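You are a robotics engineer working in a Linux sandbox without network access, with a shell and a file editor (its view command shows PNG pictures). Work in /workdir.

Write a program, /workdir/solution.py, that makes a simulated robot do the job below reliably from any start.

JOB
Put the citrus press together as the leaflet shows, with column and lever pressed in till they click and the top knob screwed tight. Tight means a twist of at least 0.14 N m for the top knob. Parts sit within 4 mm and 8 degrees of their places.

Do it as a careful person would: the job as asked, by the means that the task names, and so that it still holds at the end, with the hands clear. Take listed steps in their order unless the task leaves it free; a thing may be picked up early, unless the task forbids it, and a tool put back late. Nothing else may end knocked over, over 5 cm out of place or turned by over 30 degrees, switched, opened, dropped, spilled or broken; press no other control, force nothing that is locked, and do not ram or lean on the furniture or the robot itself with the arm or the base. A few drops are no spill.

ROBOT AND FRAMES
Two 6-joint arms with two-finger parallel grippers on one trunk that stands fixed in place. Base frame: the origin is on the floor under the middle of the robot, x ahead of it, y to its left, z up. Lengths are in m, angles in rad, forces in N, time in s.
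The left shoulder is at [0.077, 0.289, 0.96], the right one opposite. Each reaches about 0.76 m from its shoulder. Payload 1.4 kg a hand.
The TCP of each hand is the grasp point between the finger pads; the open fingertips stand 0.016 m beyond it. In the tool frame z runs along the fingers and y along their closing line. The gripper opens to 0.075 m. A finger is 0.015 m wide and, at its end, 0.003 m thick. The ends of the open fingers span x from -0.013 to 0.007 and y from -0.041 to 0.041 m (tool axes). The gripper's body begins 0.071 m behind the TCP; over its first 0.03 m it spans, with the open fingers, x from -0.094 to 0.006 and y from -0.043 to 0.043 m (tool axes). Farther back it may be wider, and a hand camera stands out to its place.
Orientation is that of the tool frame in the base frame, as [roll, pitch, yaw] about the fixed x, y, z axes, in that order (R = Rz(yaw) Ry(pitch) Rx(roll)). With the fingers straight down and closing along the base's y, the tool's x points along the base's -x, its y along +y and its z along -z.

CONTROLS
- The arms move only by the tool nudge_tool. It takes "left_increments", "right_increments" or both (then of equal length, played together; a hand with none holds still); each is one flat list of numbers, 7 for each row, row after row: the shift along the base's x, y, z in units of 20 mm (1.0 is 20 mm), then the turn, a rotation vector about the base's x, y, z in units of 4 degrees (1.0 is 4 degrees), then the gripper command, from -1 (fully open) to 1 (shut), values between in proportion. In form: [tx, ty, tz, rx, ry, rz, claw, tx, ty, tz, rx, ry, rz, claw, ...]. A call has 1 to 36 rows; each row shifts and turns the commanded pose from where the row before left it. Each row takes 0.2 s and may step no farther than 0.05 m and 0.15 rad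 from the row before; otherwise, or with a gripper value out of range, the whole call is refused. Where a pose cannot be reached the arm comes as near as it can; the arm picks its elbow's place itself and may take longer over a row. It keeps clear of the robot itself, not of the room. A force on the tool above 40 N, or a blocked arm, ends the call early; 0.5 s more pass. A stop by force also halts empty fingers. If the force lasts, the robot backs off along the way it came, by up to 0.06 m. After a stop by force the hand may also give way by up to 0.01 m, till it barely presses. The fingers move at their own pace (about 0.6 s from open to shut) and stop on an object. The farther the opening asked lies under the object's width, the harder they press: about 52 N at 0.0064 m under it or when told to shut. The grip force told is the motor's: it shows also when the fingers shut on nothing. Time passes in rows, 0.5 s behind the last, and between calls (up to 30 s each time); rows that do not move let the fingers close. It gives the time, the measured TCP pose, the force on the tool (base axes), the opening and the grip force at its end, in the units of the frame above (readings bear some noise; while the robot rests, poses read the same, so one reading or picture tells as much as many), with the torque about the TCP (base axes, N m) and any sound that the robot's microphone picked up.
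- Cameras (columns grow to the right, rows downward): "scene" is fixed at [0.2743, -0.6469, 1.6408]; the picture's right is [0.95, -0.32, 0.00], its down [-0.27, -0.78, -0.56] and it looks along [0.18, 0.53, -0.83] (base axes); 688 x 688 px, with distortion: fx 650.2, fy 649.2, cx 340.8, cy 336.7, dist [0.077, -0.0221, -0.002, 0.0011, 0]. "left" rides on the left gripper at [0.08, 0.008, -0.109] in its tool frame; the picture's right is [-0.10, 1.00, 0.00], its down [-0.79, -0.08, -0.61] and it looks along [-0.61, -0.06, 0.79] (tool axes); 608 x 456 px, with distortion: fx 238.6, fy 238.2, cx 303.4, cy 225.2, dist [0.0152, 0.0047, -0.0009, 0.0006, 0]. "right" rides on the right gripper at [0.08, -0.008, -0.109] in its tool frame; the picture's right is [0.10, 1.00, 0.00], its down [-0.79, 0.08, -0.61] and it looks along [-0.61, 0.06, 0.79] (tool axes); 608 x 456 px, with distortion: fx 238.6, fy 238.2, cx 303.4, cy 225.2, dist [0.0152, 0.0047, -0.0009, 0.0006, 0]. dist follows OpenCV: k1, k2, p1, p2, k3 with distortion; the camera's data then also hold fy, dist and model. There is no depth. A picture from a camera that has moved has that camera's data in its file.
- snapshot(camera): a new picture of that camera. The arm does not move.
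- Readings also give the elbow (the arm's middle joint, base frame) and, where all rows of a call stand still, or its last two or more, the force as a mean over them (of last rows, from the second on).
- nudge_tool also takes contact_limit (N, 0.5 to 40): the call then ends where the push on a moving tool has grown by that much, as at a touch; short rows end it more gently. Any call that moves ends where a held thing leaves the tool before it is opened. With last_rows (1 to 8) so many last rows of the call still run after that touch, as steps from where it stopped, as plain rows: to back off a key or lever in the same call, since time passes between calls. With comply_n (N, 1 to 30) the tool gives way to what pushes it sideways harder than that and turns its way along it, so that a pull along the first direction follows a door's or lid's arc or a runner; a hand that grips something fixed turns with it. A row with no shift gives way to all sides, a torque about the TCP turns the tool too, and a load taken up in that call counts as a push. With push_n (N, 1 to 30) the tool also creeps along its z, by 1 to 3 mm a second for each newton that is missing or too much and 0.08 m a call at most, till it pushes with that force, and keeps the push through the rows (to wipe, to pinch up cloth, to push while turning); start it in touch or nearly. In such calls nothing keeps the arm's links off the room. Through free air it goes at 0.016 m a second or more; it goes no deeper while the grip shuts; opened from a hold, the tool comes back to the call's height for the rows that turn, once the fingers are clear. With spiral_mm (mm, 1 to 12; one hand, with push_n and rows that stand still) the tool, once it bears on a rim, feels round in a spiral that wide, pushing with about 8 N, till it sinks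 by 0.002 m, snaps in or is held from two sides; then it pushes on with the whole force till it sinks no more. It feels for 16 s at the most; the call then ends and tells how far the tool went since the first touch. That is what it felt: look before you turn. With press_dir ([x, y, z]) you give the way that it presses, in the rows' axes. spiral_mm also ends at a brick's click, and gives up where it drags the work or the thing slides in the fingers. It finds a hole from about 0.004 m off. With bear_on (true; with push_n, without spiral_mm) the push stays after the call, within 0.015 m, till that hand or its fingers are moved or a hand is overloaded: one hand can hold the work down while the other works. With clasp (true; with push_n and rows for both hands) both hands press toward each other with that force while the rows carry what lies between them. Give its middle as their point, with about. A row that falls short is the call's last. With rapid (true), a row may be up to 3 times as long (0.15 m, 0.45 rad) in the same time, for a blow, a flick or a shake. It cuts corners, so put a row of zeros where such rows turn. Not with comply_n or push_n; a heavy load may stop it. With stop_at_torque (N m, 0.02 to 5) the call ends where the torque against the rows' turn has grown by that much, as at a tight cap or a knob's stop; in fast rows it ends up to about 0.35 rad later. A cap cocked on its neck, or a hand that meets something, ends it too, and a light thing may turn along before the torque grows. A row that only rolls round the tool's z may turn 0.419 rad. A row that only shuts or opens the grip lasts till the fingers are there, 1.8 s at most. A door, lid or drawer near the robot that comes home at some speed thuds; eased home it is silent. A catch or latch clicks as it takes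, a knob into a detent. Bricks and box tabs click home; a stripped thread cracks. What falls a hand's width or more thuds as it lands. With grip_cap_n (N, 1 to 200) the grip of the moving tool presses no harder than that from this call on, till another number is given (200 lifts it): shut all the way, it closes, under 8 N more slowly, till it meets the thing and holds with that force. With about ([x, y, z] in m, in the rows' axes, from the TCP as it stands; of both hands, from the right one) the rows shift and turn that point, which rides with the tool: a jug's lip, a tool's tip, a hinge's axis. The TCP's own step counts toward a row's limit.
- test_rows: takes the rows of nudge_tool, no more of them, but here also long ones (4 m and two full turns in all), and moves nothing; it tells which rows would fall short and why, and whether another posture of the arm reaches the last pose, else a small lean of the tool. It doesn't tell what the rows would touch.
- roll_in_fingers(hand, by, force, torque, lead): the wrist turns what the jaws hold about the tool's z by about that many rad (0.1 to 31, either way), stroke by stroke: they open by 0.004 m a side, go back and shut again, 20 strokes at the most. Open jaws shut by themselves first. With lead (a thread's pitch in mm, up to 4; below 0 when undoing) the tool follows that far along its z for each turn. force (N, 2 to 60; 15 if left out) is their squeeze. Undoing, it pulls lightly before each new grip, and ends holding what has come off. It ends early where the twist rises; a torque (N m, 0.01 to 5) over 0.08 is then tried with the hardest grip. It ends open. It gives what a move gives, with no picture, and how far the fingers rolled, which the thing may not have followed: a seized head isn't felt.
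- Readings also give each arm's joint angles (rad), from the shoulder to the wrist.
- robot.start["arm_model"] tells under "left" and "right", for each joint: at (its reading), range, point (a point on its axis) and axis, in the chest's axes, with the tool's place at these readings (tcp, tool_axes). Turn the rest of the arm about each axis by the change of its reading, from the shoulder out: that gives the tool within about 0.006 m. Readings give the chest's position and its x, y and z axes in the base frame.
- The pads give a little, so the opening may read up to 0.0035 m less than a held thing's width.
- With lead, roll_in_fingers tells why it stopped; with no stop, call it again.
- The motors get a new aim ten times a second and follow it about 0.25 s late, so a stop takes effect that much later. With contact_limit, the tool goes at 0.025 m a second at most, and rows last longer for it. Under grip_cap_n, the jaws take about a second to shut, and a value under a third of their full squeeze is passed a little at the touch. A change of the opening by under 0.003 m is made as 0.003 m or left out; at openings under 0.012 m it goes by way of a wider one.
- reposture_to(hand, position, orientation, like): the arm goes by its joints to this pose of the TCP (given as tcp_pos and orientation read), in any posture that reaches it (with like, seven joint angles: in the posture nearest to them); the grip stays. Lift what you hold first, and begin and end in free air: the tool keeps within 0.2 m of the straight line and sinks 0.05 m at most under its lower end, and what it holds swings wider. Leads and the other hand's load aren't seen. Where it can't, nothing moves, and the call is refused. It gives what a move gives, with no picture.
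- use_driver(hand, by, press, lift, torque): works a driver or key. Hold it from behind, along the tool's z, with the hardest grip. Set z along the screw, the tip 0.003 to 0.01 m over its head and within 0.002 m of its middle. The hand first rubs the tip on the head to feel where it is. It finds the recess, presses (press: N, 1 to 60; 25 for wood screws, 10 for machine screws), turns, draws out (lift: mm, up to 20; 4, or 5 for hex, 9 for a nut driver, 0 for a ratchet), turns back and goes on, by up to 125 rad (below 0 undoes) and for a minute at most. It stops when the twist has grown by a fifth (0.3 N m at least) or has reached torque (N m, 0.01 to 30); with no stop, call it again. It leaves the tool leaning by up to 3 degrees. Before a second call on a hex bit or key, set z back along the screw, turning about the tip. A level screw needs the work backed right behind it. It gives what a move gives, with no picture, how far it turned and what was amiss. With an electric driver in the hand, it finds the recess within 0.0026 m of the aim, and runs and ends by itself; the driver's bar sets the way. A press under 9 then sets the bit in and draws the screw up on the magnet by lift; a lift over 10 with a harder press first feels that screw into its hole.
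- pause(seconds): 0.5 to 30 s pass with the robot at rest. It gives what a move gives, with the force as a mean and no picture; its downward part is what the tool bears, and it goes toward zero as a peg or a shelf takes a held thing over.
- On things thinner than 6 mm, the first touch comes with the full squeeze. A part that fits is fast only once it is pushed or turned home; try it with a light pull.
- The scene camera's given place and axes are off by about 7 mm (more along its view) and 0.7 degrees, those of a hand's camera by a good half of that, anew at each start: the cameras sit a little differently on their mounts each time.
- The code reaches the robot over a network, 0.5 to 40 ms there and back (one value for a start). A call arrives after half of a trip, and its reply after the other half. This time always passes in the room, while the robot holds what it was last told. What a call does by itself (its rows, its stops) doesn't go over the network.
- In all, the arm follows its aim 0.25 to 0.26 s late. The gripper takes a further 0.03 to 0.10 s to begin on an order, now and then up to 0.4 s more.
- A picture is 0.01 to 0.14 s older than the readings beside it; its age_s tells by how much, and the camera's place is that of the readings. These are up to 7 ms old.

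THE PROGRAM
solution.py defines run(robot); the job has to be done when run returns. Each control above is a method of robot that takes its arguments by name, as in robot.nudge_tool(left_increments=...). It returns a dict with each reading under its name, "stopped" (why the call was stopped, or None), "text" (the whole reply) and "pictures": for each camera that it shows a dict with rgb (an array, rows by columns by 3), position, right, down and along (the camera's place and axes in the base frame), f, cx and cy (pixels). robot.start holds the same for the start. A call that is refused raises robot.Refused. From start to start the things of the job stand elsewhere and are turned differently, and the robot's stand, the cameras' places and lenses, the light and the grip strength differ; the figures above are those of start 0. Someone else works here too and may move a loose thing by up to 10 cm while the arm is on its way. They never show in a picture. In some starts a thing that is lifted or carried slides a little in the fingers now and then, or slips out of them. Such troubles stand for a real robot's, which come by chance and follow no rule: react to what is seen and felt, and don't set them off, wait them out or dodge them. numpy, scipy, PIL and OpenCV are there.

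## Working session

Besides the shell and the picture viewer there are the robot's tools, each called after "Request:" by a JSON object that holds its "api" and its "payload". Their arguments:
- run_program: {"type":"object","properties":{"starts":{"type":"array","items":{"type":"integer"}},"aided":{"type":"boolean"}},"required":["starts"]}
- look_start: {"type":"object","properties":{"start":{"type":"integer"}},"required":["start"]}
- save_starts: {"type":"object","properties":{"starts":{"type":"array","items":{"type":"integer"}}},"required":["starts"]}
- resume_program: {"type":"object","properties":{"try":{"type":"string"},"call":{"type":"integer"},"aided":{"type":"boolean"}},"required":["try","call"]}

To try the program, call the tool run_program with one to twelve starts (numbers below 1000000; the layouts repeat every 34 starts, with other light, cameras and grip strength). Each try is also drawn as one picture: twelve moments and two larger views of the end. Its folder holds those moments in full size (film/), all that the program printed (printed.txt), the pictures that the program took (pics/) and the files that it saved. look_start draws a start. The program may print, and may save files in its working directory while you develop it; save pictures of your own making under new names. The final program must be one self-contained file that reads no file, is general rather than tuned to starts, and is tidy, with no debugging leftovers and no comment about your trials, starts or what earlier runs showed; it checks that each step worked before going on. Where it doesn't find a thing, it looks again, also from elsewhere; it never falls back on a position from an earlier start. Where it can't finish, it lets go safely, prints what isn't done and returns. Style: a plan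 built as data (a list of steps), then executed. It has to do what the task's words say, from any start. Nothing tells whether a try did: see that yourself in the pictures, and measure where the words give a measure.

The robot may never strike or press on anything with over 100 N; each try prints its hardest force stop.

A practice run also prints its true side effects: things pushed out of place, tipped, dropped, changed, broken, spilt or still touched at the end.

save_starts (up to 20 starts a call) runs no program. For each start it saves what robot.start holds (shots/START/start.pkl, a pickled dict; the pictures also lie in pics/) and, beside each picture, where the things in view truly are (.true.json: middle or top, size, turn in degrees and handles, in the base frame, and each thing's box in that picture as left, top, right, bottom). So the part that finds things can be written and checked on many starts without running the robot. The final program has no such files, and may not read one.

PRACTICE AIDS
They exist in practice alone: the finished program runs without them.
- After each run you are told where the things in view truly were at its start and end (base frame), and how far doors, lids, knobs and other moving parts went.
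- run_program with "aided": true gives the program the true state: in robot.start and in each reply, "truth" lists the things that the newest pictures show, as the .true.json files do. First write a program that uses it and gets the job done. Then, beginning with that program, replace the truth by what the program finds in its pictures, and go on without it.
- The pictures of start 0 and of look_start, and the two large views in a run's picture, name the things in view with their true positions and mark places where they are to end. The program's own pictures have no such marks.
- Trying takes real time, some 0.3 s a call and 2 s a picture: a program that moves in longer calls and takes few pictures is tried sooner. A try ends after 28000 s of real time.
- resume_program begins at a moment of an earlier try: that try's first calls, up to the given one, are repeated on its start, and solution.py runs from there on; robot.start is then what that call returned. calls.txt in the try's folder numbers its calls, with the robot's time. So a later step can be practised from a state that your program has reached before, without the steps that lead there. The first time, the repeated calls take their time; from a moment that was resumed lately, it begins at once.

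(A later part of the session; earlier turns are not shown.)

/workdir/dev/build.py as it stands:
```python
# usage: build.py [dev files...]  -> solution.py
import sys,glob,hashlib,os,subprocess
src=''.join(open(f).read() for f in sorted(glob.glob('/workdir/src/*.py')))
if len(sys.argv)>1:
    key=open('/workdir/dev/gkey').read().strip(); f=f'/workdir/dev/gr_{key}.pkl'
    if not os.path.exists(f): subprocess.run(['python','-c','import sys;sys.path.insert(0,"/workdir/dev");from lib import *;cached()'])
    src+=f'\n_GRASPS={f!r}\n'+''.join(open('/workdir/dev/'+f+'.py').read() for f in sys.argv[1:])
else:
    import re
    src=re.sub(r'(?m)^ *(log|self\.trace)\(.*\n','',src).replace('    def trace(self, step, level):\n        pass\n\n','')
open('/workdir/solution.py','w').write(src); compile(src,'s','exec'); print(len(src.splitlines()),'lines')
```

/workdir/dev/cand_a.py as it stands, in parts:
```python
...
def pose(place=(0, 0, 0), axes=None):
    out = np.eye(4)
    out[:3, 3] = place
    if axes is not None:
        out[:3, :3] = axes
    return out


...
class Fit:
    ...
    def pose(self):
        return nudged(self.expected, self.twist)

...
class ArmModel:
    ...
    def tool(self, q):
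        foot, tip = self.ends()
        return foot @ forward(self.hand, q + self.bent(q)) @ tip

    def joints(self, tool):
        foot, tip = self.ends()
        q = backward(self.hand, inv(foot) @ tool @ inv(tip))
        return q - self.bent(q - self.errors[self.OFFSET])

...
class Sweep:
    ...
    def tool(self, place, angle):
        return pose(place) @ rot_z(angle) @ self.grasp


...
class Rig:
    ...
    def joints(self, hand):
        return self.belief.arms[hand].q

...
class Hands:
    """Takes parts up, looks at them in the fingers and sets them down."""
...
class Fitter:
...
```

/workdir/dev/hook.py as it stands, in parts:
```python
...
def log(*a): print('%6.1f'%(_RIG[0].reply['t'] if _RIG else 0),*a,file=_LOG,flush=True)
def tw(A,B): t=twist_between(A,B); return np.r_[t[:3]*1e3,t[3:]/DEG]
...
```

Request:
{"api": "run_program", "payload": {"starts": [1033,1034,1035,1036,1037,1038,1039,1040]}}

```text
start 1033: the program ran to its end; ended at 1021 s after 544 calls; force stops 0; side effects: none; picture: runs/062_start1033/film.png
truly, at the start (base frame, m): press base middle [0.553, -0.211, 0.762], turned 79.0 degrees; juice cup middle [0.308, -0.224, 0.766], turned 167.0 degrees; square spacer middle [0.409, 0.196, 0.76], turned 45.0 degrees; ring arm middle [0.528, 0.081, 0.753], turned 135.0 degrees; juice funnel middle [0.362, -0.336, 0.761], turned -85.0 degrees; strainer cone middle [0.3, -0.474, 0.76], turned -107.0 degrees; return spring middle [0.388, 0.026, 0.764], turned 76.0 degrees; press head middle [0.475, -0.489, 0.762], turned 7.0 degrees; rubber buffer middle [0.406, -0.08, 0.748], turned -34.0 degrees; square column middle [0.303, 0.056, 0.75], turned 84.0 degrees; top knob middle [0.405, -0.175, 0.752], turned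 128.0 degrees; press lever middle [0.594, -0.442, 0.751], turned 143.0 degrees
truly, at the end (base frame, m): press base middle [0.553, -0.212, 0.762], turned 79.0 degrees; juice cup middle [0.576, -0.217, 0.784], turned 170.0 degrees; square spacer middle [0.499, -0.201, 0.805], turned -11.0 degrees; ring arm middle [0.549, -0.212, 0.837], turned 78.0 degrees; juice funnel middle [0.576, -0.218, 0.837], turned -70.0 degrees; strainer cone middle [0.576, -0.217, 0.866], turned -43.0 degrees; return spring middle [0.499, -0.202, 0.876], turned 8.0 degrees; press head middle [0.546, -0.204, 0.922], turned 79.0 degrees; rubber buffer middle [0.499, -0.202, 0.953], turned -101.0 degrees; square column middle [0.499, -0.201, 0.866], turned -11.0 degrees; top knob middle [0.499, -0.201, 0.974], turned 88.0 degrees; press lever middle [0.508, -0.165, 0.983], turned 9.0 degrees

start 1034: the program ran to its end; ended at 1066 s after 554 calls; force stops 0; side effects: none; picture: runs/062_start1034/film.png
truly, at the start (base frame, m): press base middle [0.48, -0.02, 0.762], turned -90.0 degrees; juice cup middle [0.525, 0.103, 0.766], turned -164.0 degrees; square spacer middle [0.346, -0.169, 0.76], turned 144.0 degrees; ring arm middle [0.531, 0.235, 0.753], turned 131.0 degrees; juice funnel middle [0.32, 0.027, 0.761], turned -74.0 degrees; strainer cone middle [0.496, -0.196, 0.76], turned -154.0 degrees; return spring middle [0.642, -0.046, 0.764], turned -48.0 degrees; press head middle [0.346, -0.306, 0.762], turned 21.0 degrees; rubber buffer middle [0.616, 0.061, 0.748], turned -148.0 degrees; square column middle [0.343, 0.243, 0.75], turned 97.0 degrees; top knob middle [0.6, -0.208, 0.752], turned 92.0 degrees; press lever middle [0.644,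 -0.324, 0.751], turned -153.0 degrees
truly, at the end (base frame, m): press base middle [0.48, -0.02, 0.762], turned -90.0 degrees; juice cup middle [0.454, -0.021, 0.784], turned -179.0 degrees; square spacer middle [0.535, -0.02, 0.805], turned -180.0 degrees; ring arm middle [0.484, -0.02, 0.837], turned -90.0 degrees; juice funnel middle [0.454, -0.021, 0.837], turned -70.0 degrees; strainer cone middle [0.454, -0.021, 0.866], turned -171.0 degrees; return spring middle [0.535, -0.02, 0.876], turned -93.0 degrees; press head middle [0.488, -0.027, 0.922], turned -90.0 degrees; rubber buffer middle [0.535, -0.02, 0.954], turned -90.0 degrees; square column middle [0.535, -0.02, 0.866], turned 0.0 degrees; top knob middle [0.535, -0.02, 0.974], turned 76.0 degrees; press lever middle [0.533, -0.059, 0.983], turned 54.0 degrees
knob: the knob is not on its seat

start 1035: the program ran to its end; ended at 1615 s after 764 calls; force stops 0; side effects: none; picture: runs/062_start1035/film.png
truly, at the start (base frame, m): press base middle [0.53, -0.07, 0.762], turned -90.0 degrees; juice cup middle [0.308, 0.001, 0.766], turned -142.0 degrees; square spacer middle [0.377, -0.139, 0.76], turned -77.0 degrees; ring arm middle [0.463, 0.104, 0.753], turned -98.0 degrees; juice funnel middle [0.528, -0.243, 0.761], turned -84.0 degrees; strainer cone middle [0.37, -0.252, 0.76], turned 81.0 degrees; return spring middle [0.359, -0.08, 0.764], turned 81.0 degrees; press head middle [0.523, -0.425, 0.762], turned 4.0 degrees; rubber buffer middle [0.52, 0.227, 0.748], turned 17.0 degrees; square column middle [0.34, 0.192, 0.75], turned 89.0 degrees; top knob middle [0.608, -0.236, 0.752], turned 173.0 degrees; press lever middle [0.753, -0.355, 0.751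], turned 159.0 degrees
truly, at the end (base frame, m): press base middle [0.53, -0.07, 0.762], turned -90.0 degrees; juice cup middle [0.506, -0.069, 0.784], turned -134.0 degrees; square spacer middle [0.585, -0.07, 0.805], turned -90.0 degrees; ring arm middle [0.534, -0.07, 0.837], turned -90.0 degrees; juice funnel middle [0.506, -0.069, 0.837], turned -57.0 degrees; strainer cone middle [0.504, -0.07, 0.866], turned 83.0 degrees; return spring middle [0.585, -0.07, 0.876], turned 68.0 degrees; press head middle [0.538, -0.077, 0.922], turned -90.0 degrees; rubber buffer middle [0.585, -0.07, 0.954], turned -90.0 degrees; square column middle [0.585, -0.07, 0.866], turned 0.0 degrees; top knob middle [0.585, -0.07, 0.974], turned 177.0 degrees; press lever middle [0.584, -0.109, 0.983], turned 58.0 degrees
lever: out of reach
lever: out of reach
lever: out of reach
lever: out of reach
lever: out of reach
lever: the fingers do not get round the lever
lever: the lever is not where it was

start 1036: the program ran to its end; ended at 1017 s after 539 calls; force stops 0; side effects: none; picture: runs/062_start1036/film.png
truly, at the start (base frame, m): press base middle [0.482, -0.096, 0.762], turned 73.0 degrees; juice cup middle [0.412, 0.051, 0.766], turned 165.0 degrees; square spacer middle [0.575, 0.267, 0.76], turned -85.0 degrees; ring arm middle [0.387, 0.22, 0.753], turned -176.0 degrees; juice funnel middle [0.281, -0.262, 0.761], turned -15.0 degrees; strainer cone middle [0.301, -0.373, 0.76], turned -7.0 degrees; return spring middle [0.507, 0.065, 0.764], turned 140.0 degrees; press head middle [0.433, -0.393, 0.762], turned 155.0 degrees; rubber buffer middle [0.497, 0.224, 0.748], turned -90.0 degrees; square column middle [0.281, 0.21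, 0.75], turned 74.0 degrees; top knob middle [0.317, -0.154, 0.752], turned 100.0 degrees; press lever middle [0.62, -0.293, 0.751], turned 167.0 degrees
truly, at the end (base frame, m): press base middle [0.482, -0.096, 0.762], turned 73.0 degrees; juice cup middle [0.505, -0.103, 0.784], turned 137.0 degrees; square spacer middle [0.429, -0.08, 0.805], turned -107.0 degrees; ring arm middle [0.478, -0.095, 0.837], turned 73.0 degrees; juice funnel middle [0.505, -0.104, 0.837], turned -2.0 degrees; strainer cone middle [0.507, -0.103, 0.866], turned 79.0 degrees; return spring middle [0.429, -0.08, 0.876], turned 137.0 degrees; press head middle [0.476, -0.087, 0.922], turned 73.0 degrees; rubber buffer middle [0.43, -0.08, 0.954], turned -107.0 degrees; square column middle [0.429, -0.08, 0.866], turned -17.0 degrees; top knob middle [0.429, -0.08, 0.974], turned 118.0 degrees; press lever middle [0.442, -0.044, 0.983], turned -13.0 degrees
strainer: the strainer is not where it was

start 1037: the program ran to its end; ended at 1031 s after 566 calls; force stops 0; side effects: none; picture: runs/062_start1037/film.png
truly, at the start (base frame, m): press base middle [0.367, -0.203, 0.762], turned 27.0 degrees; juice cup middle [0.449, -0.372, 0.766], turned -67.0 degrees; square spacer middle [0.204, -0.215, 0.76], turned -161.0 degrees; ring arm middle [0.337, 0.127, 0.753], turned -167.0 degrees; juice funnel middle [0.333, -0.408, 0.761], turned -159.0 degrees; strainer cone middle [0.215, -0.45, 0.76], turned 13.0 degrees; return spring middle [0.457, 0.01, 0.764], turned -97.0 degrees; press head middle [0.359, -0.58, 0.762], turned 90.0 degrees; rubber buffer middle [0.34, -0.011, 0.748], turned -96.0 degrees; square column middle [0.213, 0.068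, 0.75], turned 77.0 degrees; top knob middle [0.528, -0.196, 0.752], turned 104.0 degrees; press lever middle [0.471, -0.496, 0.751], turned 169.0 degrees; press leaflet middle [0.675, -0.23, 0.873], turned -88.0 degrees
truly, at the end (base frame, m): press base middle [0.367, -0.203, 0.762], turned 27.0 degrees; juice cup middle [0.379, -0.226, 0.784], turned -48.0 degrees; square spacer middle [0.342, -0.154, 0.805], turned -62.0 degrees; ring arm middle [0.365, -0.2, 0.837], turned 28.0 degrees; juice funnel middle [0.378, -0.225, 0.837], turned -138.0 degrees; strainer cone middle [0.378, -0.225, 0.866], turned -21.0 degrees; return spring middle [0.342, -0.155, 0.876], turned -122.0 degrees; press head middle [0.37, -0.192, 0.922], turned 28.0 degrees; rubber buffer middle [0.342, -0.155, 0.953], turned -62.0 degrees; square column middle [0.342, -0.155, 0.866], turned -62.0 degrees; top knob middle [0.342, -0.155, 0.974], turned 86.0 degrees; press lever middle [0.377, -0.138, 0.983], turned -10.0 degrees
ring arm: the ring arm is not where it was

start 1038: the program ran to its end; ended at 1019 s after 530 calls; force stops 0; side effects: none; picture: runs/062_start1038/film.png
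truly, at the start (base frame, m): press base middle [0.359, -0.058, 0.762], turned 94.0 degrees; juice cup middle [0.542, 0.035, 0.766], turned -165.0 degrees; square spacer middle [0.501, -0.046, 0.76], turned -51.0 degrees; ring arm middle [0.455, 0.196, 0.753], turned 40.0 degrees; juice funnel middle [0.494, -0.211, 0.761], turned 57.0 degrees; strainer cone middle [0.284, -0.408, 0.76], turned 21.0 degrees; return spring middle [0.671, 0.157, 0.764], turned 106.0 degrees; press head middle [0.44, -0.438, 0.762], turned -61.0 degrees; rubber buffer middle [0.596, -0.059, 0.748], turned -129.0 degrees; square column middle [0.294, 0.165, 0.75], turned 78.0 degrees; top knob middle [0.385, 0.076, 0.752], turned -144.0 degrees; press lever middle [0.577, -0.37, 0.751], turned 162.0 degrees
truly, at the end (base frame, m): press base middle [0.359, -0.058, 0.762], turned 94.0 degrees; juice cup middle [0.383, -0.055, 0.784], turned 140.0 degrees; square spacer middle [0.304, -0.062, 0.805], turned 4.0 degrees; ring arm middle [0.355, -0.059, 0.838], turned 94.0 degrees; juice funnel middle [0.384, -0.058, 0.837], turned 70.0 degrees; strainer cone middle [0.385, -0.057, 0.866], turned 58.0 degrees; return spring middle [0.304, -0.062, 0.876], turned 29.0 degrees; press head middle [0.35, -0.052, 0.922], turned 94.0 degrees; rubber buffer middle [0.304, -0.062, 0.953], turned -176.0 degrees; square column middle [0.304, -0.062, 0.866], turned -86.0 degrees; top knob middle [0.304, -0.062, 0.974], turned 178.0 degrees; press lever middle [0.303, -0.024, 0.983], turned 17.0 degrees

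start 1039: the program ran to its end; ended at 1027 s after 561 calls; force stops 0; side effects: none; picture: runs/062_start1039/film.png
truly, at the start (base frame, m): press base middle [0.346, -0.137, 0.762], turned -91.0 degrees; juice cup middle [0.516, -0.209, 0.766], turned 11.0 degrees; square spacer middle [0.517, 0.216, 0.76], turned -57.0 degrees; ring arm middle [0.407, 0.114, 0.753], turned 86.0 degrees; juice funnel middle [0.214, -0.313, 0.761], turned -88.0 degrees; strainer cone middle [0.213, -0.415, 0.76], turned -10.0 degrees; return spring middle [0.474, 0.015, 0.764], turned -11.0 degrees; press head middle [0.367, -0.401, 0.762], turned -6.0 degrees; rubber buffer middle [0.493, -0.074, 0.748], turned -66.0 degrees; square column middle [0.222, 0.11, 0.75], turned 95.0 degrees; top knob middle [0.377, 0.009, 0.752], turned 57.0 degrees; press lever middle [0.459, -0.417, 0.751], turned -168.0 degrees; press leaflet middle [0.696, -0.107, 0.873], turned -91.0 degrees
truly, at the end (base frame, m): press base middle [0.346, -0.137, 0.762], turned -91.0 degrees; juice cup middle [0.32, -0.135, 0.784], turned -1.0 degrees; square spacer middle [0.401, -0.137, 0.805], turned -91.0 degrees; ring arm middle [0.349, -0.137, 0.837], turned -91.0 degrees; juice funnel middle [0.321, -0.137, 0.837], turned -60.0 degrees; strainer cone middle [0.321, -0.137, 0.866], turned -173.0 degrees; return spring middle [0.401, -0.138, 0.876], turned -68.0 degrees; press head middle [0.354, -0.145, 0.922], turned -91.0 degrees; rubber buffer middle [0.4, -0.137, 0.953], turned 179.0 degrees; square column middle [0.4, -0.138, 0.866], turned -91.0 degrees; top knob middle [0.4, -0.138, 0.974], turned 42.0 degrees; press lever middle [0.399, -0.176, 0.983],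 turned 40.0 degrees
cup: the cup is not where it was

start 1040: the program ran to its end; ended at 1242 s after 622 calls; force stops 0; side effects: none; picture: runs/062_start1040/film.png
truly, at the start (base frame, m): press base middle [0.425, -0.227, 0.762], turned -90.0 degrees; juice cup middle [0.353, -0.363, 0.766], turned 22.0 degrees; square spacer middle [0.406, -0.125, 0.76], turned 78.0 degrees; ring arm middle [0.54, 0.145, 0.753], turned 99.0 degrees; juice funnel middle [0.248, -0.275, 0.761], turned -10.0 degrees; strainer cone middle [0.264, -0.542, 0.76], turned 176.0 degrees; return spring middle [0.554, -0.11, 0.764], turned 12.0 degrees; press head middle [0.413, -0.596, 0.762], turned 24.0 degrees; rubber buffer middle [0.571, -0.2, 0.748], turned -53.0 degrees; square column middle [0.25, -0.047, 0.75], turned 100.0 degrees; top knob middle [0.353, -0.01, 0.752], turned 178.0 degrees; press lever middle [0.525, -0.404, 0.751], turned -166.0 degrees
truly, at the end (base frame, m): press base middle [0.425, -0.227, 0.762], turned -90.0 degrees; juice cup middle [0.398, -0.228, 0.784], turned 40.0 degrees; square spacer middle [0.48, -0.227, 0.805], turned 89.0 degrees; ring arm middle [0.428, -0.226, 0.838], turned -91.0 degrees; juice funnel middle [0.398, -0.226, 0.837], turned 21.0 degrees; strainer cone middle [0.399, -0.226, 0.866], turned -138.0 degrees; return spring middle [0.479, -0.228, 0.876], turned 27.0 degrees; press head middle [0.433, -0.234, 0.922], turned -91.0 degrees; rubber buffer middle [0.479, -0.227, 0.953], turned -1.0 degrees; square column middle [0.48, -0.227, 0.866], turned -91.0 degrees; top knob middle [0.479, -0.227, 0.974], turned 131.0 degrees; press lever middle [0.477, -0.266, 0.983], turned -11.0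 degrees; mint bottle middle [0.49, 0.555, 0.81], turned -55.0 degrees
```

```bash
cd /workdir && md5sum solution.py dev/cand_a.py && ls runs | tail -12 && ls runs/062_start1035 && ls runs/062_start1035/film && head -c 1500 runs/062_start1035/calls.txt && echo && cat runs/062_start1035/printed.txt
```

```text
761e5fa396eae5b88c9528e1bada6187  solution.py
761e5fa396eae5b88c9528e1bada6187  dev/cand_a.py
061_start1029
061_start1030
061_start1031
061_start1032
062_start1033
062_start1034
062_start1035
062_start1036
062_start1037
062_start1038
062_start1039
062_start1040
calls.txt
film
film.png
pics
printed.txt
solution.py
00_0s.png
01_74s.png
02_167s.png
03_227s.png
04_359s.png
05_537s.png
06_718s.png
07_855s.png
08_1010s.png
09_1106s.png
10_1367s.png
11_1615s.png
1 3.3 s nudge_tool
2 5.3 s nudge_tool
3 5.3 s snapshot
4 7.5 s nudge_tool
5 7.6 s snapshot
6 9.8 s nudge_tool
7 9.8 s snapshot
8 12.6 s nudge_tool
9 12.7 s snapshot
10 14.9 s nudge_tool
11 14.9 s snapshot
12 18.3 s nudge_tool
13 20.7 s nudge_tool
14 20.7 s snapshot
15 22.9 s nudge_tool
16 22.9 s snapshot
17 25.4 s nudge_tool
18 25.4 s snapshot
19 27.4 s nudge_tool
20 27.4 s snapshot
21 57.8 s nudge_tool
22 61.1 s nudge_tool
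23 61.1 s snapshot
24 64.3 s nudge_tool
25 64.3 s snapshot
26 66.7 s nudge_tool
27 66.7 s snapshot
28 73.8 s nudge_tool
29 73.9 s snapshot
30 78.6 s nudge_tool
31 82.0 s nudge_tool
32 82.1 s snapshot
33 86.8 s nudge_tool
34 86.8 s snapshot
35 87.5 s snapshot
36 118.8 s nudge_tool
37 126.7 s nudge_tool
38 129.6 s nudge_tool
39 132.7 s pause
40 132.7 s snapshot
41 133.7 s reposture_to
42 134.5 s reposture_to
43 139.8 s nudge_tool
44 139.9 s snapshot
45 143.9 s nudge_tool
46 144.0 s snapshot
47 146.0 s nudge_tool
48 149.0 s pause
49 149.1 s snapshot
50 167.4 s nudge_tool
51 171.8 s nudge_tool
52 174.8 s pause
53 174.8 s snapshot
54 175.7 s reposture_to
55 176.5 s reposture_to
56 182.1 s nudge_tool
57 182.1 s snapshot
58 186.1 s nudge_tool
59 189.2 s pause
60 189.2 s snapshot
61 190.8 s nudge_tool
62 193.9 s pause
63 193.9 s snapshot
64 212.1 s nudge_tool
65 216.7 s nudge_tool
66 219.7 s pause
67 219.8 s snapshot
68 220.8 s reposture_to
69 221.5 s reposture_to
70 227.3 s nudge_tool
71 227.3 s snapshot
72 231.8 s nudge_tool
73 234.8 s pause
74 234.8 s snapshot

lever: out of reach
lever: out of reach
lever: out of reach
lever: out of reach
lever: out of reach
lever: the fingers do not get round the lever
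lever: the lever is not where it was
```

View /workdir/runs/062_start1035/film.png

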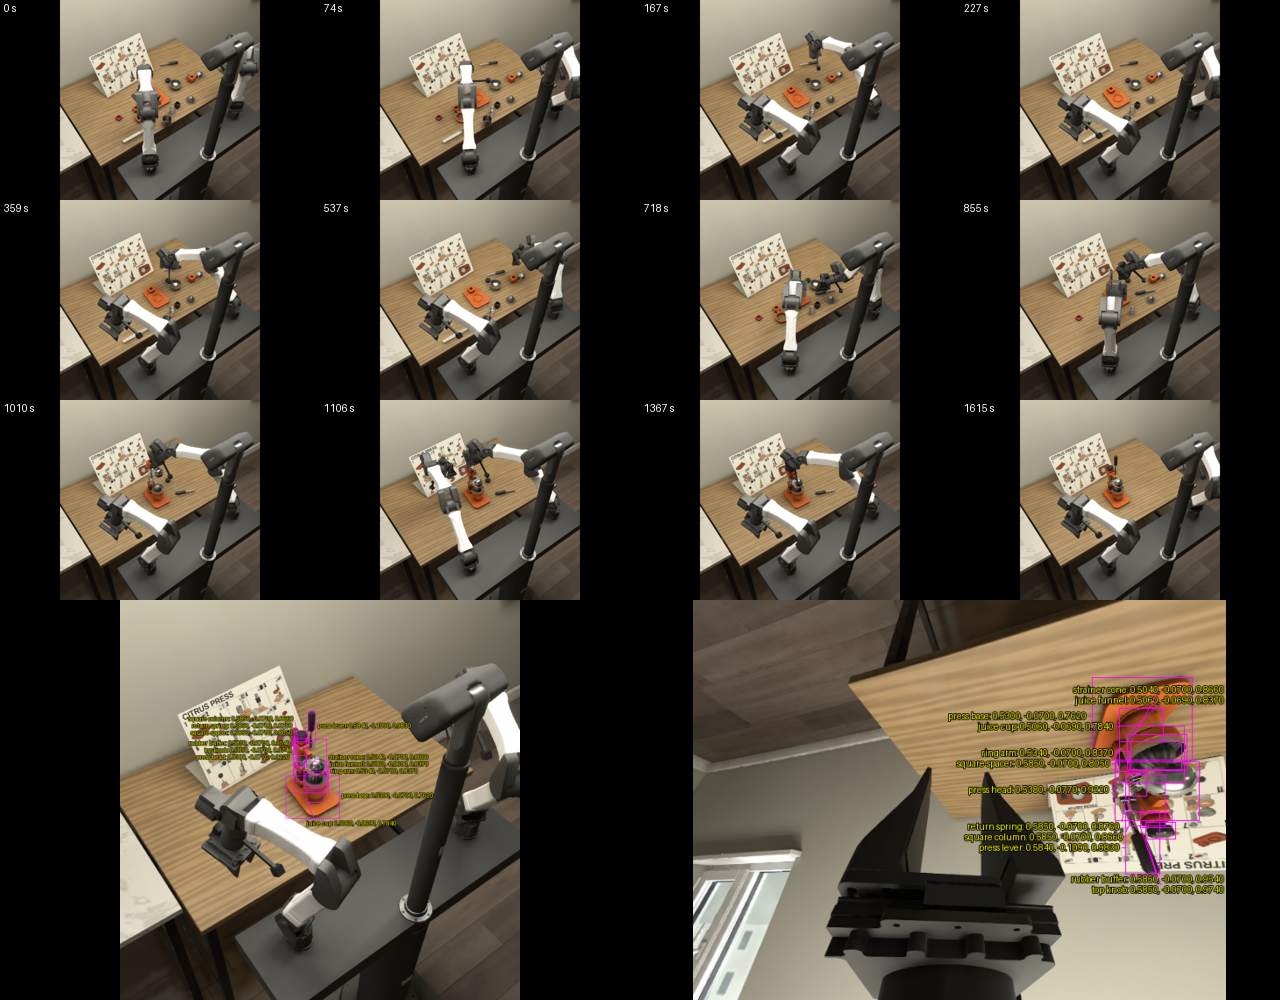

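```bash
cd /workdir && cat dev/hook.py; cat dev/lg; cat dev/sm; ls runs | awk -F'start' '{ if (($2 % 34)==15) print $0 }'
```

```text
# ======================= DEV HOOKS
import pickle, os, time, hashlib
np.set_printoptions(precision=1,suppress=True,linewidth=200)
_NAME={'press base':'base','ring arm':'ring arm','press head':'head','square spacer':'spacer','rubber buffer':'buffer','juice cup':'cup','juice funnel':'funnel','strainer cone':'strainer','top knob':'knob','return spring':'spring','square column':'column','press lever':'lever','press leaflet':'leaflet'}
_CEN={'base':(0,-55,22.5),'ring arm':(0,-51,13.5),'head':(7,-47.5,22.5),'column':(0,0,108),'lever':(0,0,71),'leaflet':(0,0,132.5)}
def _truepose(t):
    n=_NAME[t['name']]; c=np.array(_CEN.get(n,(0,0,t['size'][2]*500)))*MM; R=rot_z(t['yaw']*DEG)
    if n=='column': R=R@rot_y(-np.pi/2)
    if n=='lever': R=R@rot_x(-np.pi/2)
    ctr=np.array(t['centre'])
    if n not in('column','lever') and abs(t['foot_top_z'][0]-0.74)<0.0006: ctr[2]=0.74+c[2]
    return shift(*ctr)@R@shift(*-c)
_LOG=open('log.txt','w'); _T0=time.time(); _RIG=[]; _TRUTH={}; _N=[0]
def log(*a): print('%6.1f'%(_RIG[0].reply['t'] if _RIG else 0),*a,file=_LOG,flush=True)
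def tw(A,B): t=twist_between(A,B); return np.r_[t[:3]*1e3,t[3:]/DEG]
try:
    for _n,_g in pickle.load(open(_GRASPS,'rb')).items(): PARTS[_n].__dict__['grasps']=_g
except Exception as e: print('no grasp cache',e)
class _Robot:
    def __init__(s,r): s.r=r; s.start=r.start; s.Refused=r.Refused; s.keep(r.start)
    def keep(s,r):
        for t in r.get('truth') or []:
            if t['name'] in _NAME: _TRUTH[_NAME[t['name']]]=t
    def __getattr__(s,k):
        def f(**a):
            r=getattr(s.r,k)(**a); s.keep(r); _N[0]+=1
            odd={k:v for k,v in r.items() if v and not any(x in k for x in('tcp_pos','orientation','wrist_force','moment','opening','grasp_force','joint','elbow','chest','mean force','pictures','truth')) and k not in('t','text','stops so far') and not k.startswith('stopped in')}
            if odd and k!='snapshot': log('  REPLY',_N[0],odd)
            return r
        return f
_vi=View.__init__
def _v(s,c,p): _vi(s,c,p); s.rgb=np.asarray(p['rgb'],np.uint8)
View.__init__=_v
import resource
_init=Rig.__init__
def _i(s,robot): _init(s,_Robot(robot)); _RIG[:]=[s]
Rig.__init__=_i
_study=Rig.study; os.makedirs('o',exist_ok=True)
def _s(s,view,first=(),**k):
    if k: return _study(s,view,first,**k)
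    import copy
    pickle.dump((view.camera,view.rgb.astype(np.uint8),view.focal,view.middle,view.lens,view.told,s.belief.__dict__|{'arms':{h:a.__dict__ for h,a in s.belief.arms.items()}},{h:s.opening(h) for h in HANDS},dict(_TRUTH)),open(f'o/{_N[0]:04d}_{view.camera}.pkl','wb'))
    F=_study(s,view,first); view.pose=s.belief.pose(view.camera+' camera')
    im=cv2.resize(view.rgb[...,::-1].astype(np.uint8),None,fx=2,fy=2,interpolation=cv2.INTER_CUBIC)
    for n,f in F.items():
        if len(f.trace) and n in s.belief.local:
            for p in view.project(carry(s.belief.pose(n),f.trace.points)): cv2.circle(im,tuple(np.round(((p+0.5)*2-0.5)*4).astype(int)),2,(0,255,0) if f.good else (0,0,255),-1,cv2.LINE_AA,2)
    cv2.imwrite(f'o/{_N[0]:04d}_{view.camera}.jpg',im[:560] if view.camera!='scene' else im,[1,88])
    log(' look',_N[0],view.camera,' '.join(f"{n[:3]}{'' if f.good else '!'}:{f.support:.2f}/{f.surprise:.1f}" for n,f in F.items() if f.seen))
    return F
Rig.study=_s
def truth(*names):
    r=_RIG[0]; r.robot.snapshot(camera='scene')
    for n in names: t=_TRUTH[n]; log('  TRUTH',n,t['centre'],t['yaw'],t['tilt'],t['foot_top_z'],{k:v for k,v in t.items() if k not in('name','centre','yaw','tilt','foot_top_z','size')})

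def checkpoint(tag,**more):
    r=_RIG[0]; r.note(r.robot.pause(seconds=0.5))
    d={k:v for k,v in r.__dict__.items() if k not in('robot','reply','belief')}
    b=r.belief.__dict__|{'arms':{h:a.__dict__ for h,a in r.belief.arms.items()}}
    pickle.dump((d,b,_N[0],dict(_TRUTH),more),open(f'cp_{_N[0]}.pkl','wb')); log('CHECKPOINT',tag,_N[0])
def restore(robot,path):
    d,b,_N[0],t,more=pickle.load(open(path,'rb')); _TRUTH.update(t)
    r=Rig.__new__(Rig); r.__dict__.update(d); r.robot=_Robot(robot); r.belief=B=Belief(); arms=b.pop('arms'); B.__dict__.update(b)
    for h in HANDS: B.arms[h].__dict__.update(arms[h])
    r.__dict__.setdefault('adrift',{h:False for h in HANDS}); r.__dict__.setdefault('clicks',0); r.note(robot.start); r.__dict__.setdefault('wanted',{h:r.joints(h) for h in HANDS}); _RIG[:]=[r]; return r,more
def wrench(rig,h):
    r=rig.reply; return np.r_[r[h+'_wrist_force'],r[h+'_moment']]
def _tr(s,step,level):
    h=s.hands.held.hand if s.hands.held else None; o=s.off_seat(step)
    log('  z',round(level*1e3),'off',np.r_[o[:3]*1e3,o[3:]/DEG],'F',wrench(s.rig,h)[:3] if h else '','push %.0f'%(9.81*(s.belief.arms[h].mass-s.belief.arms[h].load)) if h else '')
    if _TRUTH and abs(level-step.entry+0.001)<1e-6:
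        s.rig.robot.snapshot(camera='scene'); t=_TRUTH[step.part]; B=_truepose(_TRUTH['base']); c=carry(s.belief.pose(step.part),np.array(_CEN.get(step.part,(0,0,0)))*MM)
        bel=carry(inv(s.belief.pose('base')),c); tru=carry(inv(B),np.array(t['centre'])); log('  TRUE-BEL',B[:3,:3]@(tru-bel)*1e3,'yaw',t['yaw']-_TRUTH['base']['yaw'],'tilt',t['tilt'])
Fitter.trace=_tr
def _wrap(cls,name,fmt):
    f=getattr(cls,name)
    def g(s,*a,**k):
        t=time.process_time(); n=_N[0]; r=f(s,*a,**k); m=fmt(s,r,*a)
        if m is not None: log(name,m,'cpu %.1f calls %d'%(time.process_time()-t,_N[0]-n))
        return r
    setattr(cls,name,g)
def _azt(T):
    out=np.cross(T[:3,1],UP); return round(np.arctan2(out[1],out[0])/DEG),round(np.arctan2(T[:3,2]@unit(out),-T[2,2])/DEG)
_wrap(Ways,'best',lambda s,r,*a:r and f'{s.part.name} {r.hand} skew {r.skew/DEG:.0f} cost {r.cost:.1f} final {r.final} w {r.width*1e3:.0f} at {r.grasp[:3,3]*1e3} pick {_azt(s.lies@r.variant@r.grasp)} place {_azt(r.goal@r.grasp)} {r.goal[:2,3]*1e3}')
_wrap(Hands,'take',lambda s,r,name,leg,*a:f'{name} opening {s.rig.opening(leg.hand)*1e3:.1f} inhand {tw(leg.grasp,inv(s.belief.local[name]@leg.variant))} F {wrench(s.rig,leg.hand)[:3]} dz {tw(s.rig.reading(leg.hand),s.rig.aim[leg.hand])[2]:.1f}')
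_wrap(Rig,'settle',lambda s,r,h,goal,*a:f'{r} {tw(goal,s.tool(h))} bias {s.bias[h]*1e3}')
_wrap(Hands,"watch",lambda s,r,h,target,*w:f'{r} {(s.belief.pose(h+" camera")[:3,3]-target)*1e3}')
_MOV=open('moves.txt','w'); _play=Rig.play
def _p(s,hand,aims,**o):
    n=_N[0]; r=_play(s,hand,aims,**o); q=backward(hand,aims[-1])
    with np.printoptions(precision=3): a=str(s.joints(hand))
    print(n+1,_N[0],hand[0],len(aims),a,'dq',(q-s.joints(hand))*1e3,'F',wrench(s,hand),'op %.1f'%(s.opening(hand)*1e3),(r or '')[:60],file=_MOV,flush=True); return r
Rig.play=_p
_wrap(Finder,'admit',lambda s,r,name,T:f'{name} {carry(T,PARTS[name].mesh.centre)*1e3} up {T[2,:3]}')
_wrap(Finder,'find_among',lambda s,r,name,*a:f'{name} {r}')
_wrap(Finder,'search',lambda s,r,*a:'done' if a or not hasattr(s,'_once') and not setattr(s,'_once',1) else None)
_wrap(Ways,'by_table',lambda s,r,*a:r and f'{s.part.name} {r.hand} cost {r.cost:.1f}')
_co=Fitter.carry_out; _LEFT=[]
def _c(s,action,step):
    n=_N[0]; fit=action is Fitter.fit
    if fit: log('=====',step.part)
    _co(s,action,step)
    if fit: log('DONE',step.part,'off',s.off_seat(step)*[1e3,1e3,1e3,57,57,57])
    if _N[0]>n: checkpoint(action.__name__+' '+step.part,area=s.area,done=len(PLAN)-len(_LEFT)+1,left_at=s.left_at,eyes=s.finder.eyes,clicks_before=s.clicks_before)
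Fitter.carry_out=_c
def run(robot):
    done=0
    if robot.start['t']>1:
        f=open('/workdir/dev/cp').read().split(); rig,more=restore(robot,f'/workdir/runs/{f[0]}/cp_{f[1]}.pkl'); fitter=Fitter(rig)
        fitter.area,done,fitter.finder.eyes,fitter.clicks_before=more['area'],more['done'],more['eyes'],more['clicks_before']
        fitter.finder.met=set(PARTS); fitter.left_at=more.get('left_at',{})
        if len(f)>2:
            import glob
            b=pickle.load(open(glob.glob(f'/workdir/runs/{f[0]}/o/{int(f[2]):04d}_*.pkl')[0],'rb'))[6]; arms=b.pop('arms'); B=rig.belief; B.__dict__.update(b)
            for h in HANDS: B.arms[h].__dict__.update(arms[h])
            rig.note(robot.start); _N[0]=int(f[2])
            for h in HANDS: rig.asked[h]=rig.opening(h); rig.anchor(h)
    else: fitter=Fitter(Rig(robot))
    left=_LEFT; left[:]=PLAN[done:]
    stop=open('/workdir/dev/stop').read().strip() if os.path.exists('/workdir/dev/stop') else ''
    try:
        while left:
            fitter.carry_out(*left[0]); a,st=left.pop(0)
            if a is Fitter.fit and st.part==stop: break
    except Snag as snag: print(f"Stopped: {snag}. Not mounted: {', '.join(step.part for a,step in left if a is Fitter.fit)}."); log('STOPPED',snag)
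    except Exception:
        import traceback; log(traceback.format_exc()); raise
    fitter.stand_back(); log('END cpu',round(time.process_time()),'wall',round(time.time()-_T0),'calls',_N[0],'MB',resource.getrusage(0).ru_maxrss//1024)
_ws=widest_sweep
def widest_sweep(*a):
    t=time.process_time(); r=_ws(*a); log('sweep',r and (r.hand,_azt(r.grasp),r.grasp[:3,3]*1e3,round(r.first/DEG),round(r.last/DEG)),'cpu %.1f'%(time.process_time()-t)); return r

_find=Finder.find
def _fd(s,names,views,**k):
    if set(names)&s.met:
        pickle.dump(([(v.camera,v.rgb,v.focal,v.middle,v.lens,v.told,v.posture) for v in views],s.belief.__dict__|{'arms':{h:a.__dict__ for h,a in s.belief.arms.items()}},{h:s.rig.opening(h) for h in HANDS},names),open(f'find_{_N[0]}.pkl','wb'))
    return _find(s,names,views,**k)
Finder.find=_fd
#!/bin/bash
# lg run [from-pattern] [n]: log without the long look lines
sed -n "/${2:-.}/,\$p" /workdir/runs/$1*/log.txt | sed -E 's/  +/ /g; s/cpu [0-9.]+ //' | awk '/ look /{print substr($0,1,'${W:-0}'); next} {print substr($0,1,170)}' | grep -v '^$' | head -${3:-90}
#!/bin/bash
# sm RUNNUMBER : snags of each start
for d in /workdir/runs/$1_start*; do echo "== $(basename $d) $(grep -E 'END' $d/log.txt | tr -s ' ')"; grep -E "SNAG|DROPPED|STOPPED|Traceback|doubted|REPLY.*(stopped|thud|crack)" $d/log.txt | tr -s ' ' | cut -c1-130; done
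033_start117
046_start49
047_start49
047_start83
048_start1001
049_start1001
050_start1001
051_start1001
053_start1001
062_start1035
```

```bash
cd /workdir && sed -n 74,175p runs/062_start1035/calls.txt | awk '{printf "%s:%s:%s  ", $1,$2,$4} END {print ""}'; ls runs/062_start1035/pics | head -80 | tr '\n' ' '
```

```text
74:234.8:snapshot  75:236.4:nudge_tool  76:239.5:pause  77:239.5:snapshot  78:257.8:nudge_tool  79:262.2:nudge_tool  80:265.2:pause  81:265.2:snapshot  82:267.7:nudge_tool  83:272.3:nudge_tool  84:273.9:nudge_tool  85:274.6:reposture_to  86:275.4:reposture_to  87:280.5:nudge_tool  88:280.6:snapshot  89:284.4:nudge_tool  90:284.5:snapshot  91:287.5:nudge_tool  92:290.5:pause  93:290.5:snapshot  94:310.4:nudge_tool  95:316.4:nudge_tool  96:319.4:pause  97:319.4:snapshot  98:321.1:nudge_tool  99:321.9:nudge_tool  100:322.6:nudge_tool  101:326.4:nudge_tool  102:327.9:nudge_tool  103:328.7:reposture_to  104:329.4:reposture_to  105:334.4:nudge_tool  106:334.5:snapshot  107:338.3:nudge_tool  108:338.3:snapshot  109:340.6:nudge_tool  110:340.6:snapshot  111:359.4:nudge_tool  112:364.8:nudge_tool  113:367.8:pause  114:367.9:snapshot  115:369.2:reposture_to  116:369.9:reposture_to  117:376.1:nudge_tool  118:376.1:snapshot  119:382.8:nudge_tool  120:385.8:pause  121:385.9:snapshot  122:392.5:nudge_tool  123:396.3:nudge_tool  124:396.3:snapshot  125:397.9:nudge_tool  126:401.0:pause  127:401.0:snapshot  128:419.6:nudge_tool  129:424.2:nudge_tool  130:427.2:pause  131:427.2:snapshot  132:428.6:reposture_to  133:429.4:reposture_to  134:435.1:nudge_tool  135:435.2:snapshot  136:441.6:nudge_tool  137:444.6:pause  138:444.7:snapshot  139:451.3:nudge_tool  140:455.1:nudge_tool  141:458.1:pause  142:458.2:snapshot  143:460.2:nudge_tool  144:460.2:snapshot  145:478.6:nudge_tool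  146:482.0:nudge_tool  147:485.0:pause  148:485.1:snapshot  149:487.2:nudge_tool  150:487.9:nudge_tool  151:488.7:nudge_tool  152:489.4:nudge_tool  153:489.4:snapshot  154:491.5:nudge_tool  155:492.4:nudge_tool  156:493.2:nudge_tool  157:494.0:nudge_tool  158:494.8:reposture_to  159:495.5:reposture_to  160:498.5:nudge_tool  161:503.5:nudge_tool  162:503.5:snapshot  163:510.2:nudge_tool  164:513.2:pause  165:513.2:snapshot  166:519.8:nudge_tool  167:523.2:nudge_tool  168:523.3:snapshot  169:525.3:nudge_tool  170:525.3:snapshot  171:536.8:nudge_tool  172:539.4:nudge_tool  173:539.4:snapshot  174:541.6:nudge_tool  175:541.6:snapshot  
000_left.json 000_left.png 000_right.json 000_right.png 000_scene.json 000_scene.png 004_scene.json 004_scene.png 006_left.json 006_left.png 008_left.json 008_left.png 011_left.json 011_left.png 013_left.json 013_left.png 017_right.json 017_right.png 019_right.json 019_right.png 022_right.json 022_right.png 024_right.json 024_right.png 028_left.json 028_left.png 031_left.json 031_left.png 033_left.json 033_left.png 036_left.json 036_left.png 040_right.json 040_right.png 042_right.json 042_right.png 043_scene.json 043_scene.png 050_right.json 050_right.png 055_scene.json 055_scene.png 057_right.json 057_right.png 061_right.json 061_right.png 066_right.json 066_right.png 071_scene.json 071_scene.png 074_right.json 074_right.png 078_right.json 078_right.png 083_right.json 083_right.png 088_scene.json 088_scene.png 091_right.json 091_right.png 095_right.json 095_right.png 100_right.json 100_right.png 108_scene.json 108_scene.png 110_right.json 110_right.png 113_right.json 113_right.png 118_right.json 118_right.png 128_scene.json 128_scene.png 130_right.json 130_right.png 132_right.json 132_right.png 137_right.json 137_right.png 
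```

```bash
cd /workdir && python - <<'E'
p='dev/hook.py'
s=open(p).read()
s=s.replace("            if a is Fitter.fit and st.part==stop: break\n","            if a is Fitter.fit and st.part==stop: break\n            if stop=='near' and st.part=='lever': break\n")
s+='''
_msf=Hands.make_sure_of
def _m(s,name,hand,margin):
    a=s.belief.pose(name); t=s.rig.tool(hand)
    try: _msf(s,name,hand,margin)
    finally: log('sure',name,'part moved',tw(a,s.belief.pose(name)),'tool moved',tw(t,s.rig.tool(hand)),'elbow %.3f'%s.rig.joints(hand)[2],'at',s.belief.pose(name)[:3,3]*1e3)
Hands.make_sure_of=_m
'''
open(p,'w').write(s)
E
echo near > dev/stop; python dev/build.py hook
```

```text
2849 lines
```

Request:
{"api": "run_program", "payload": {"starts": [1035,15,49,83]}}

```text
start 1035: the program ran to its end; ended at 261 s after 79 calls; force stops 0; side effects: none; picture: runs/063_start1035/film.png
truly, at the start (base frame, m): press base middle [0.53, -0.07, 0.762], turned -90.0 degrees; juice cup middle [0.308, 0.001, 0.766], turned -142.0 degrees; square spacer middle [0.377, -0.139, 0.76], turned -77.0 degrees; ring arm middle [0.463, 0.104, 0.753], turned -98.0 degrees; juice funnel middle [0.528, -0.243, 0.761], turned -84.0 degrees; strainer cone middle [0.37, -0.252, 0.76], turned 81.0 degrees; return spring middle [0.359, -0.08, 0.764], turned 81.0 degrees; press head middle [0.523, -0.425, 0.762], turned 4.0 degrees; rubber buffer middle [0.52, 0.227, 0.748], turned 17.0 degrees; square column middle [0.34, 0.192, 0.75], turned 89.0 degrees; top knob middle [0.608, -0.236, 0.752], turned 173.0 degrees; press lever middle [0.753, -0.355, 0.751], turned 159.0 degrees
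truly, at the end (base frame, m): press base middle [0.53, -0.07, 0.762], turned -90.0 degrees; juice cup middle [0.308, 0.001, 0.766], turned -142.0 degrees; square spacer middle [0.377, -0.139, 0.76], turned -77.0 degrees; ring arm middle [0.463, 0.104, 0.753], turned -98.0 degrees; juice funnel middle [0.528, -0.243, 0.761], turned -84.0 degrees; strainer cone middle [0.37, -0.252, 0.76], turned 81.0 degrees; return spring middle [0.359, -0.08, 0.764], turned 81.0 degrees; press head middle [0.523, -0.425, 0.762], turned 4.0 degrees; rubber buffer middle [0.52, 0.227, 0.748], turned 17.0 degrees; square column middle [0.34, 0.192, 0.75], turned 89.0 degrees; top knob middle [0.608, -0.236, 0.752], turned 173.0 degrees; press lever middle [0.753, -0.355, 0.751], turned 159.0 degrees
lever: out of reach
lever: out of reach
lever: out of reach

start 15: the program ran to its end; ended at 437 s after 161 calls; force stops 0; side effects: none; picture: runs/063_start15/film.png
truly, at the start (base frame, m): press base middle [0.53, -0.07, 0.762], turned -90.0 degrees; juice cup middle [0.308, 0.001, 0.766], turned -142.0 degrees; square spacer middle [0.377, -0.139, 0.76], turned -77.0 degrees; ring arm middle [0.463, 0.104, 0.753], turned -98.0 degrees; juice funnel middle [0.528, -0.243, 0.761], turned -84.0 degrees; strainer cone middle [0.37, -0.252, 0.76], turned 81.0 degrees; return spring middle [0.359, -0.08, 0.764], turned 81.0 degrees; press head middle [0.523, -0.425, 0.762], turned 4.0 degrees; rubber buffer middle [0.52, 0.227, 0.748], turned 17.0 degrees; square column middle [0.34, 0.192, 0.75], turned 89.0 degrees; top knob middle [0.608, -0.236, 0.752], turned 173.0 degrees; press lever middle [0.753, -0.355, 0.751], turned 159.0 degrees
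truly, at the end (base frame, m): press base middle [0.53, -0.07, 0.762], turned -90.0 degrees; juice cup middle [0.308, 0.001, 0.766], turned -142.0 degrees; square spacer middle [0.377, -0.139, 0.76], turned -77.0 degrees; ring arm middle [0.463, 0.104, 0.753], turned -98.0 degrees; juice funnel middle [0.528, -0.243, 0.761], turned -84.0 degrees; strainer cone middle [0.37, -0.252, 0.76], turned 81.0 degrees; return spring middle [0.359, -0.08, 0.764], turned 81.0 degrees; press head middle [0.501, -0.428, 0.762], turned 3.0 degrees; rubber buffer middle [0.52, 0.227, 0.748], turned 17.0 degrees; square column middle [0.34, 0.192, 0.75], turned 89.0 degrees; top knob middle [0.608, -0.236, 0.752], turned 173.0 degrees; press lever middle [0.439, -0.26, 0.751], turned 159.0 degrees
lever: out of reach
lever: out of reach
lever: out of reach
lever: the fingers do not get round the lever

start 49: the program ran to its end; ended at 315 s after 107 calls; force stops 0; side effects: none; picture: runs/063_start49/film.png
truly, at the start (base frame, m): press base middle [0.53, -0.07, 0.762], turned -90.0 degrees; juice cup middle [0.308, 0.001, 0.766], turned -142.0 degrees; square spacer middle [0.377, -0.139, 0.76], turned -77.0 degrees; ring arm middle [0.463, 0.104, 0.753], turned -98.0 degrees; juice funnel middle [0.528, -0.243, 0.761], turned -84.0 degrees; strainer cone middle [0.37, -0.252, 0.76], turned 81.0 degrees; return spring middle [0.359, -0.08, 0.764], turned 81.0 degrees; press head middle [0.523, -0.425, 0.762], turned 4.0 degrees; rubber buffer middle [0.52, 0.227, 0.748], turned 17.0 degrees; square column middle [0.34, 0.192, 0.75], turned 89.0 degrees; top knob middle [0.608, -0.236, 0.752], turned 173.0 degrees; press lever middle [0.753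, -0.355, 0.751], turned 159.0 degrees
truly, at the end (base frame, m): press base middle [0.53, -0.07, 0.762], turned -90.0 degrees; juice cup middle [0.308, 0.001, 0.766], turned -142.0 degrees; square spacer middle [0.377, -0.139, 0.76], turned -77.0 degrees; ring arm middle [0.463, 0.104, 0.753], turned -98.0 degrees; juice funnel middle [0.528, -0.243, 0.761], turned -84.0 degrees; strainer cone middle [0.37, -0.252, 0.76], turned 81.0 degrees; return spring middle [0.359, -0.08, 0.764], turned 81.0 degrees; press head middle [0.523, -0.425, 0.762], turned 4.0 degrees; rubber buffer middle [0.52, 0.227, 0.748], turned 17.0 degrees; square column middle [0.34, 0.192, 0.75], turned 89.0 degrees; top knob middle [0.608, -0.236, 0.752], turned 173.0 degrees; press lever middle [0.693, -0.329, 0.751], turned 157.0 degrees

start 83: the program ran to its end; ended at 366 s after 118 calls; force stops 0; side effects: none; picture: runs/063_start83/film.png
truly, at the start (base frame, m): press base middle [0.53, -0.07, 0.762], turned -90.0 degrees; juice cup middle [0.308, 0.001, 0.766], turned -142.0 degrees; square spacer middle [0.377, -0.139, 0.76], turned -77.0 degrees; ring arm middle [0.463, 0.104, 0.753], turned -98.0 degrees; juice funnel middle [0.528, -0.243, 0.761], turned -84.0 degrees; strainer cone middle [0.37, -0.252, 0.76], turned 81.0 degrees; return spring middle [0.359, -0.08, 0.764], turned 81.0 degrees; press head middle [0.523, -0.425, 0.762], turned 4.0 degrees; rubber buffer middle [0.52, 0.228, 0.748], turned 17.0 degrees; square column middle [0.34, 0.192, 0.75], turned 89.0 degrees; top knob middle [0.608, -0.236, 0.752], turned 173.0 degrees; press lever middle [0.753, -0.355, 0.751], turned 159.0 degrees
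truly, at the end (base frame, m): press base middle [0.53, -0.07, 0.762], turned -90.0 degrees; juice cup middle [0.308, 0.001, 0.766], turned -142.0 degrees; square spacer middle [0.377, -0.139, 0.76], turned -77.0 degrees; ring arm middle [0.463, 0.104, 0.753], turned -98.0 degrees; juice funnel middle [0.528, -0.243, 0.761], turned -84.0 degrees; strainer cone middle [0.37, -0.252, 0.76], turned 81.0 degrees; return spring middle [0.359, -0.08, 0.764], turned 81.0 degrees; press head middle [0.476, -0.431, 0.762], turned -7.0 degrees; rubber buffer middle [0.52, 0.228, 0.748], turned 17.0 degrees; square column middle [0.34, 0.192, 0.75], turned 89.0 degrees; top knob middle [0.608, -0.236, 0.752], turned 173.0 degrees; press lever middle [0.754, -0.388, 0.751], turned 158.0 degrees
lever: out of reach
lever: out of reach
lever: out of reach
```

```bash
cd /workdir && for s in 1035 83; do echo "=== $s"; W=0 dev/lg 063_start$s 'by_table\|best' 70; done
```

```text
=== 1035
=== 83
 289.0 by_table lever right cost 11.5 calls 0
 289.0 best lever right skew -48 cost 11.5 final False w 10 at [-0. 8. 62.] pick (75, 55) place (75, 55) [ 482.2 -172.5] calls 0
 314.7 sure lever part moved [ 7.2 0.9 0.1 0. 0.9 -0.7] tool moved [-3.5 2.2 -0.2 0.1 -0.6 0.5] elbow 0.569 at [ 741. -293.1 750.8]
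 320.5 settle False [-10.9 1.1 -23.1 0.6 3.6 -0.2] bias [-0.5 11.1 13.4 11.5 -1.2 0.7] calls 3
 320.5 sure lever part moved [ 34.2 -11.2 -0.2 1.8 -1. 4.9] tool moved [-0.7 0.3 0.7 0.1 -0.5 0.2] elbow 0.412 at [ 775.2 -304.3 750.6]
 320.5 SNAG out of reach
 340.7 admit lever [ 765.4 -382.8 750.9] up [1. 0. 0.] calls 0
 340.7 search done calls 0
 340.7 SHOVE None
 361.4 CHECKPOINT bring_near lever 117
 366.2 END wall 488 calls 118 MB 327
```

```bash
cd /workdir && for s in 15 49; do echo "=== $s"; W=0 dev/lg 063_start$s/ 'by_table\|best' 70 2>/dev/null || true; done
```

```text
=== 15
=== 49
```

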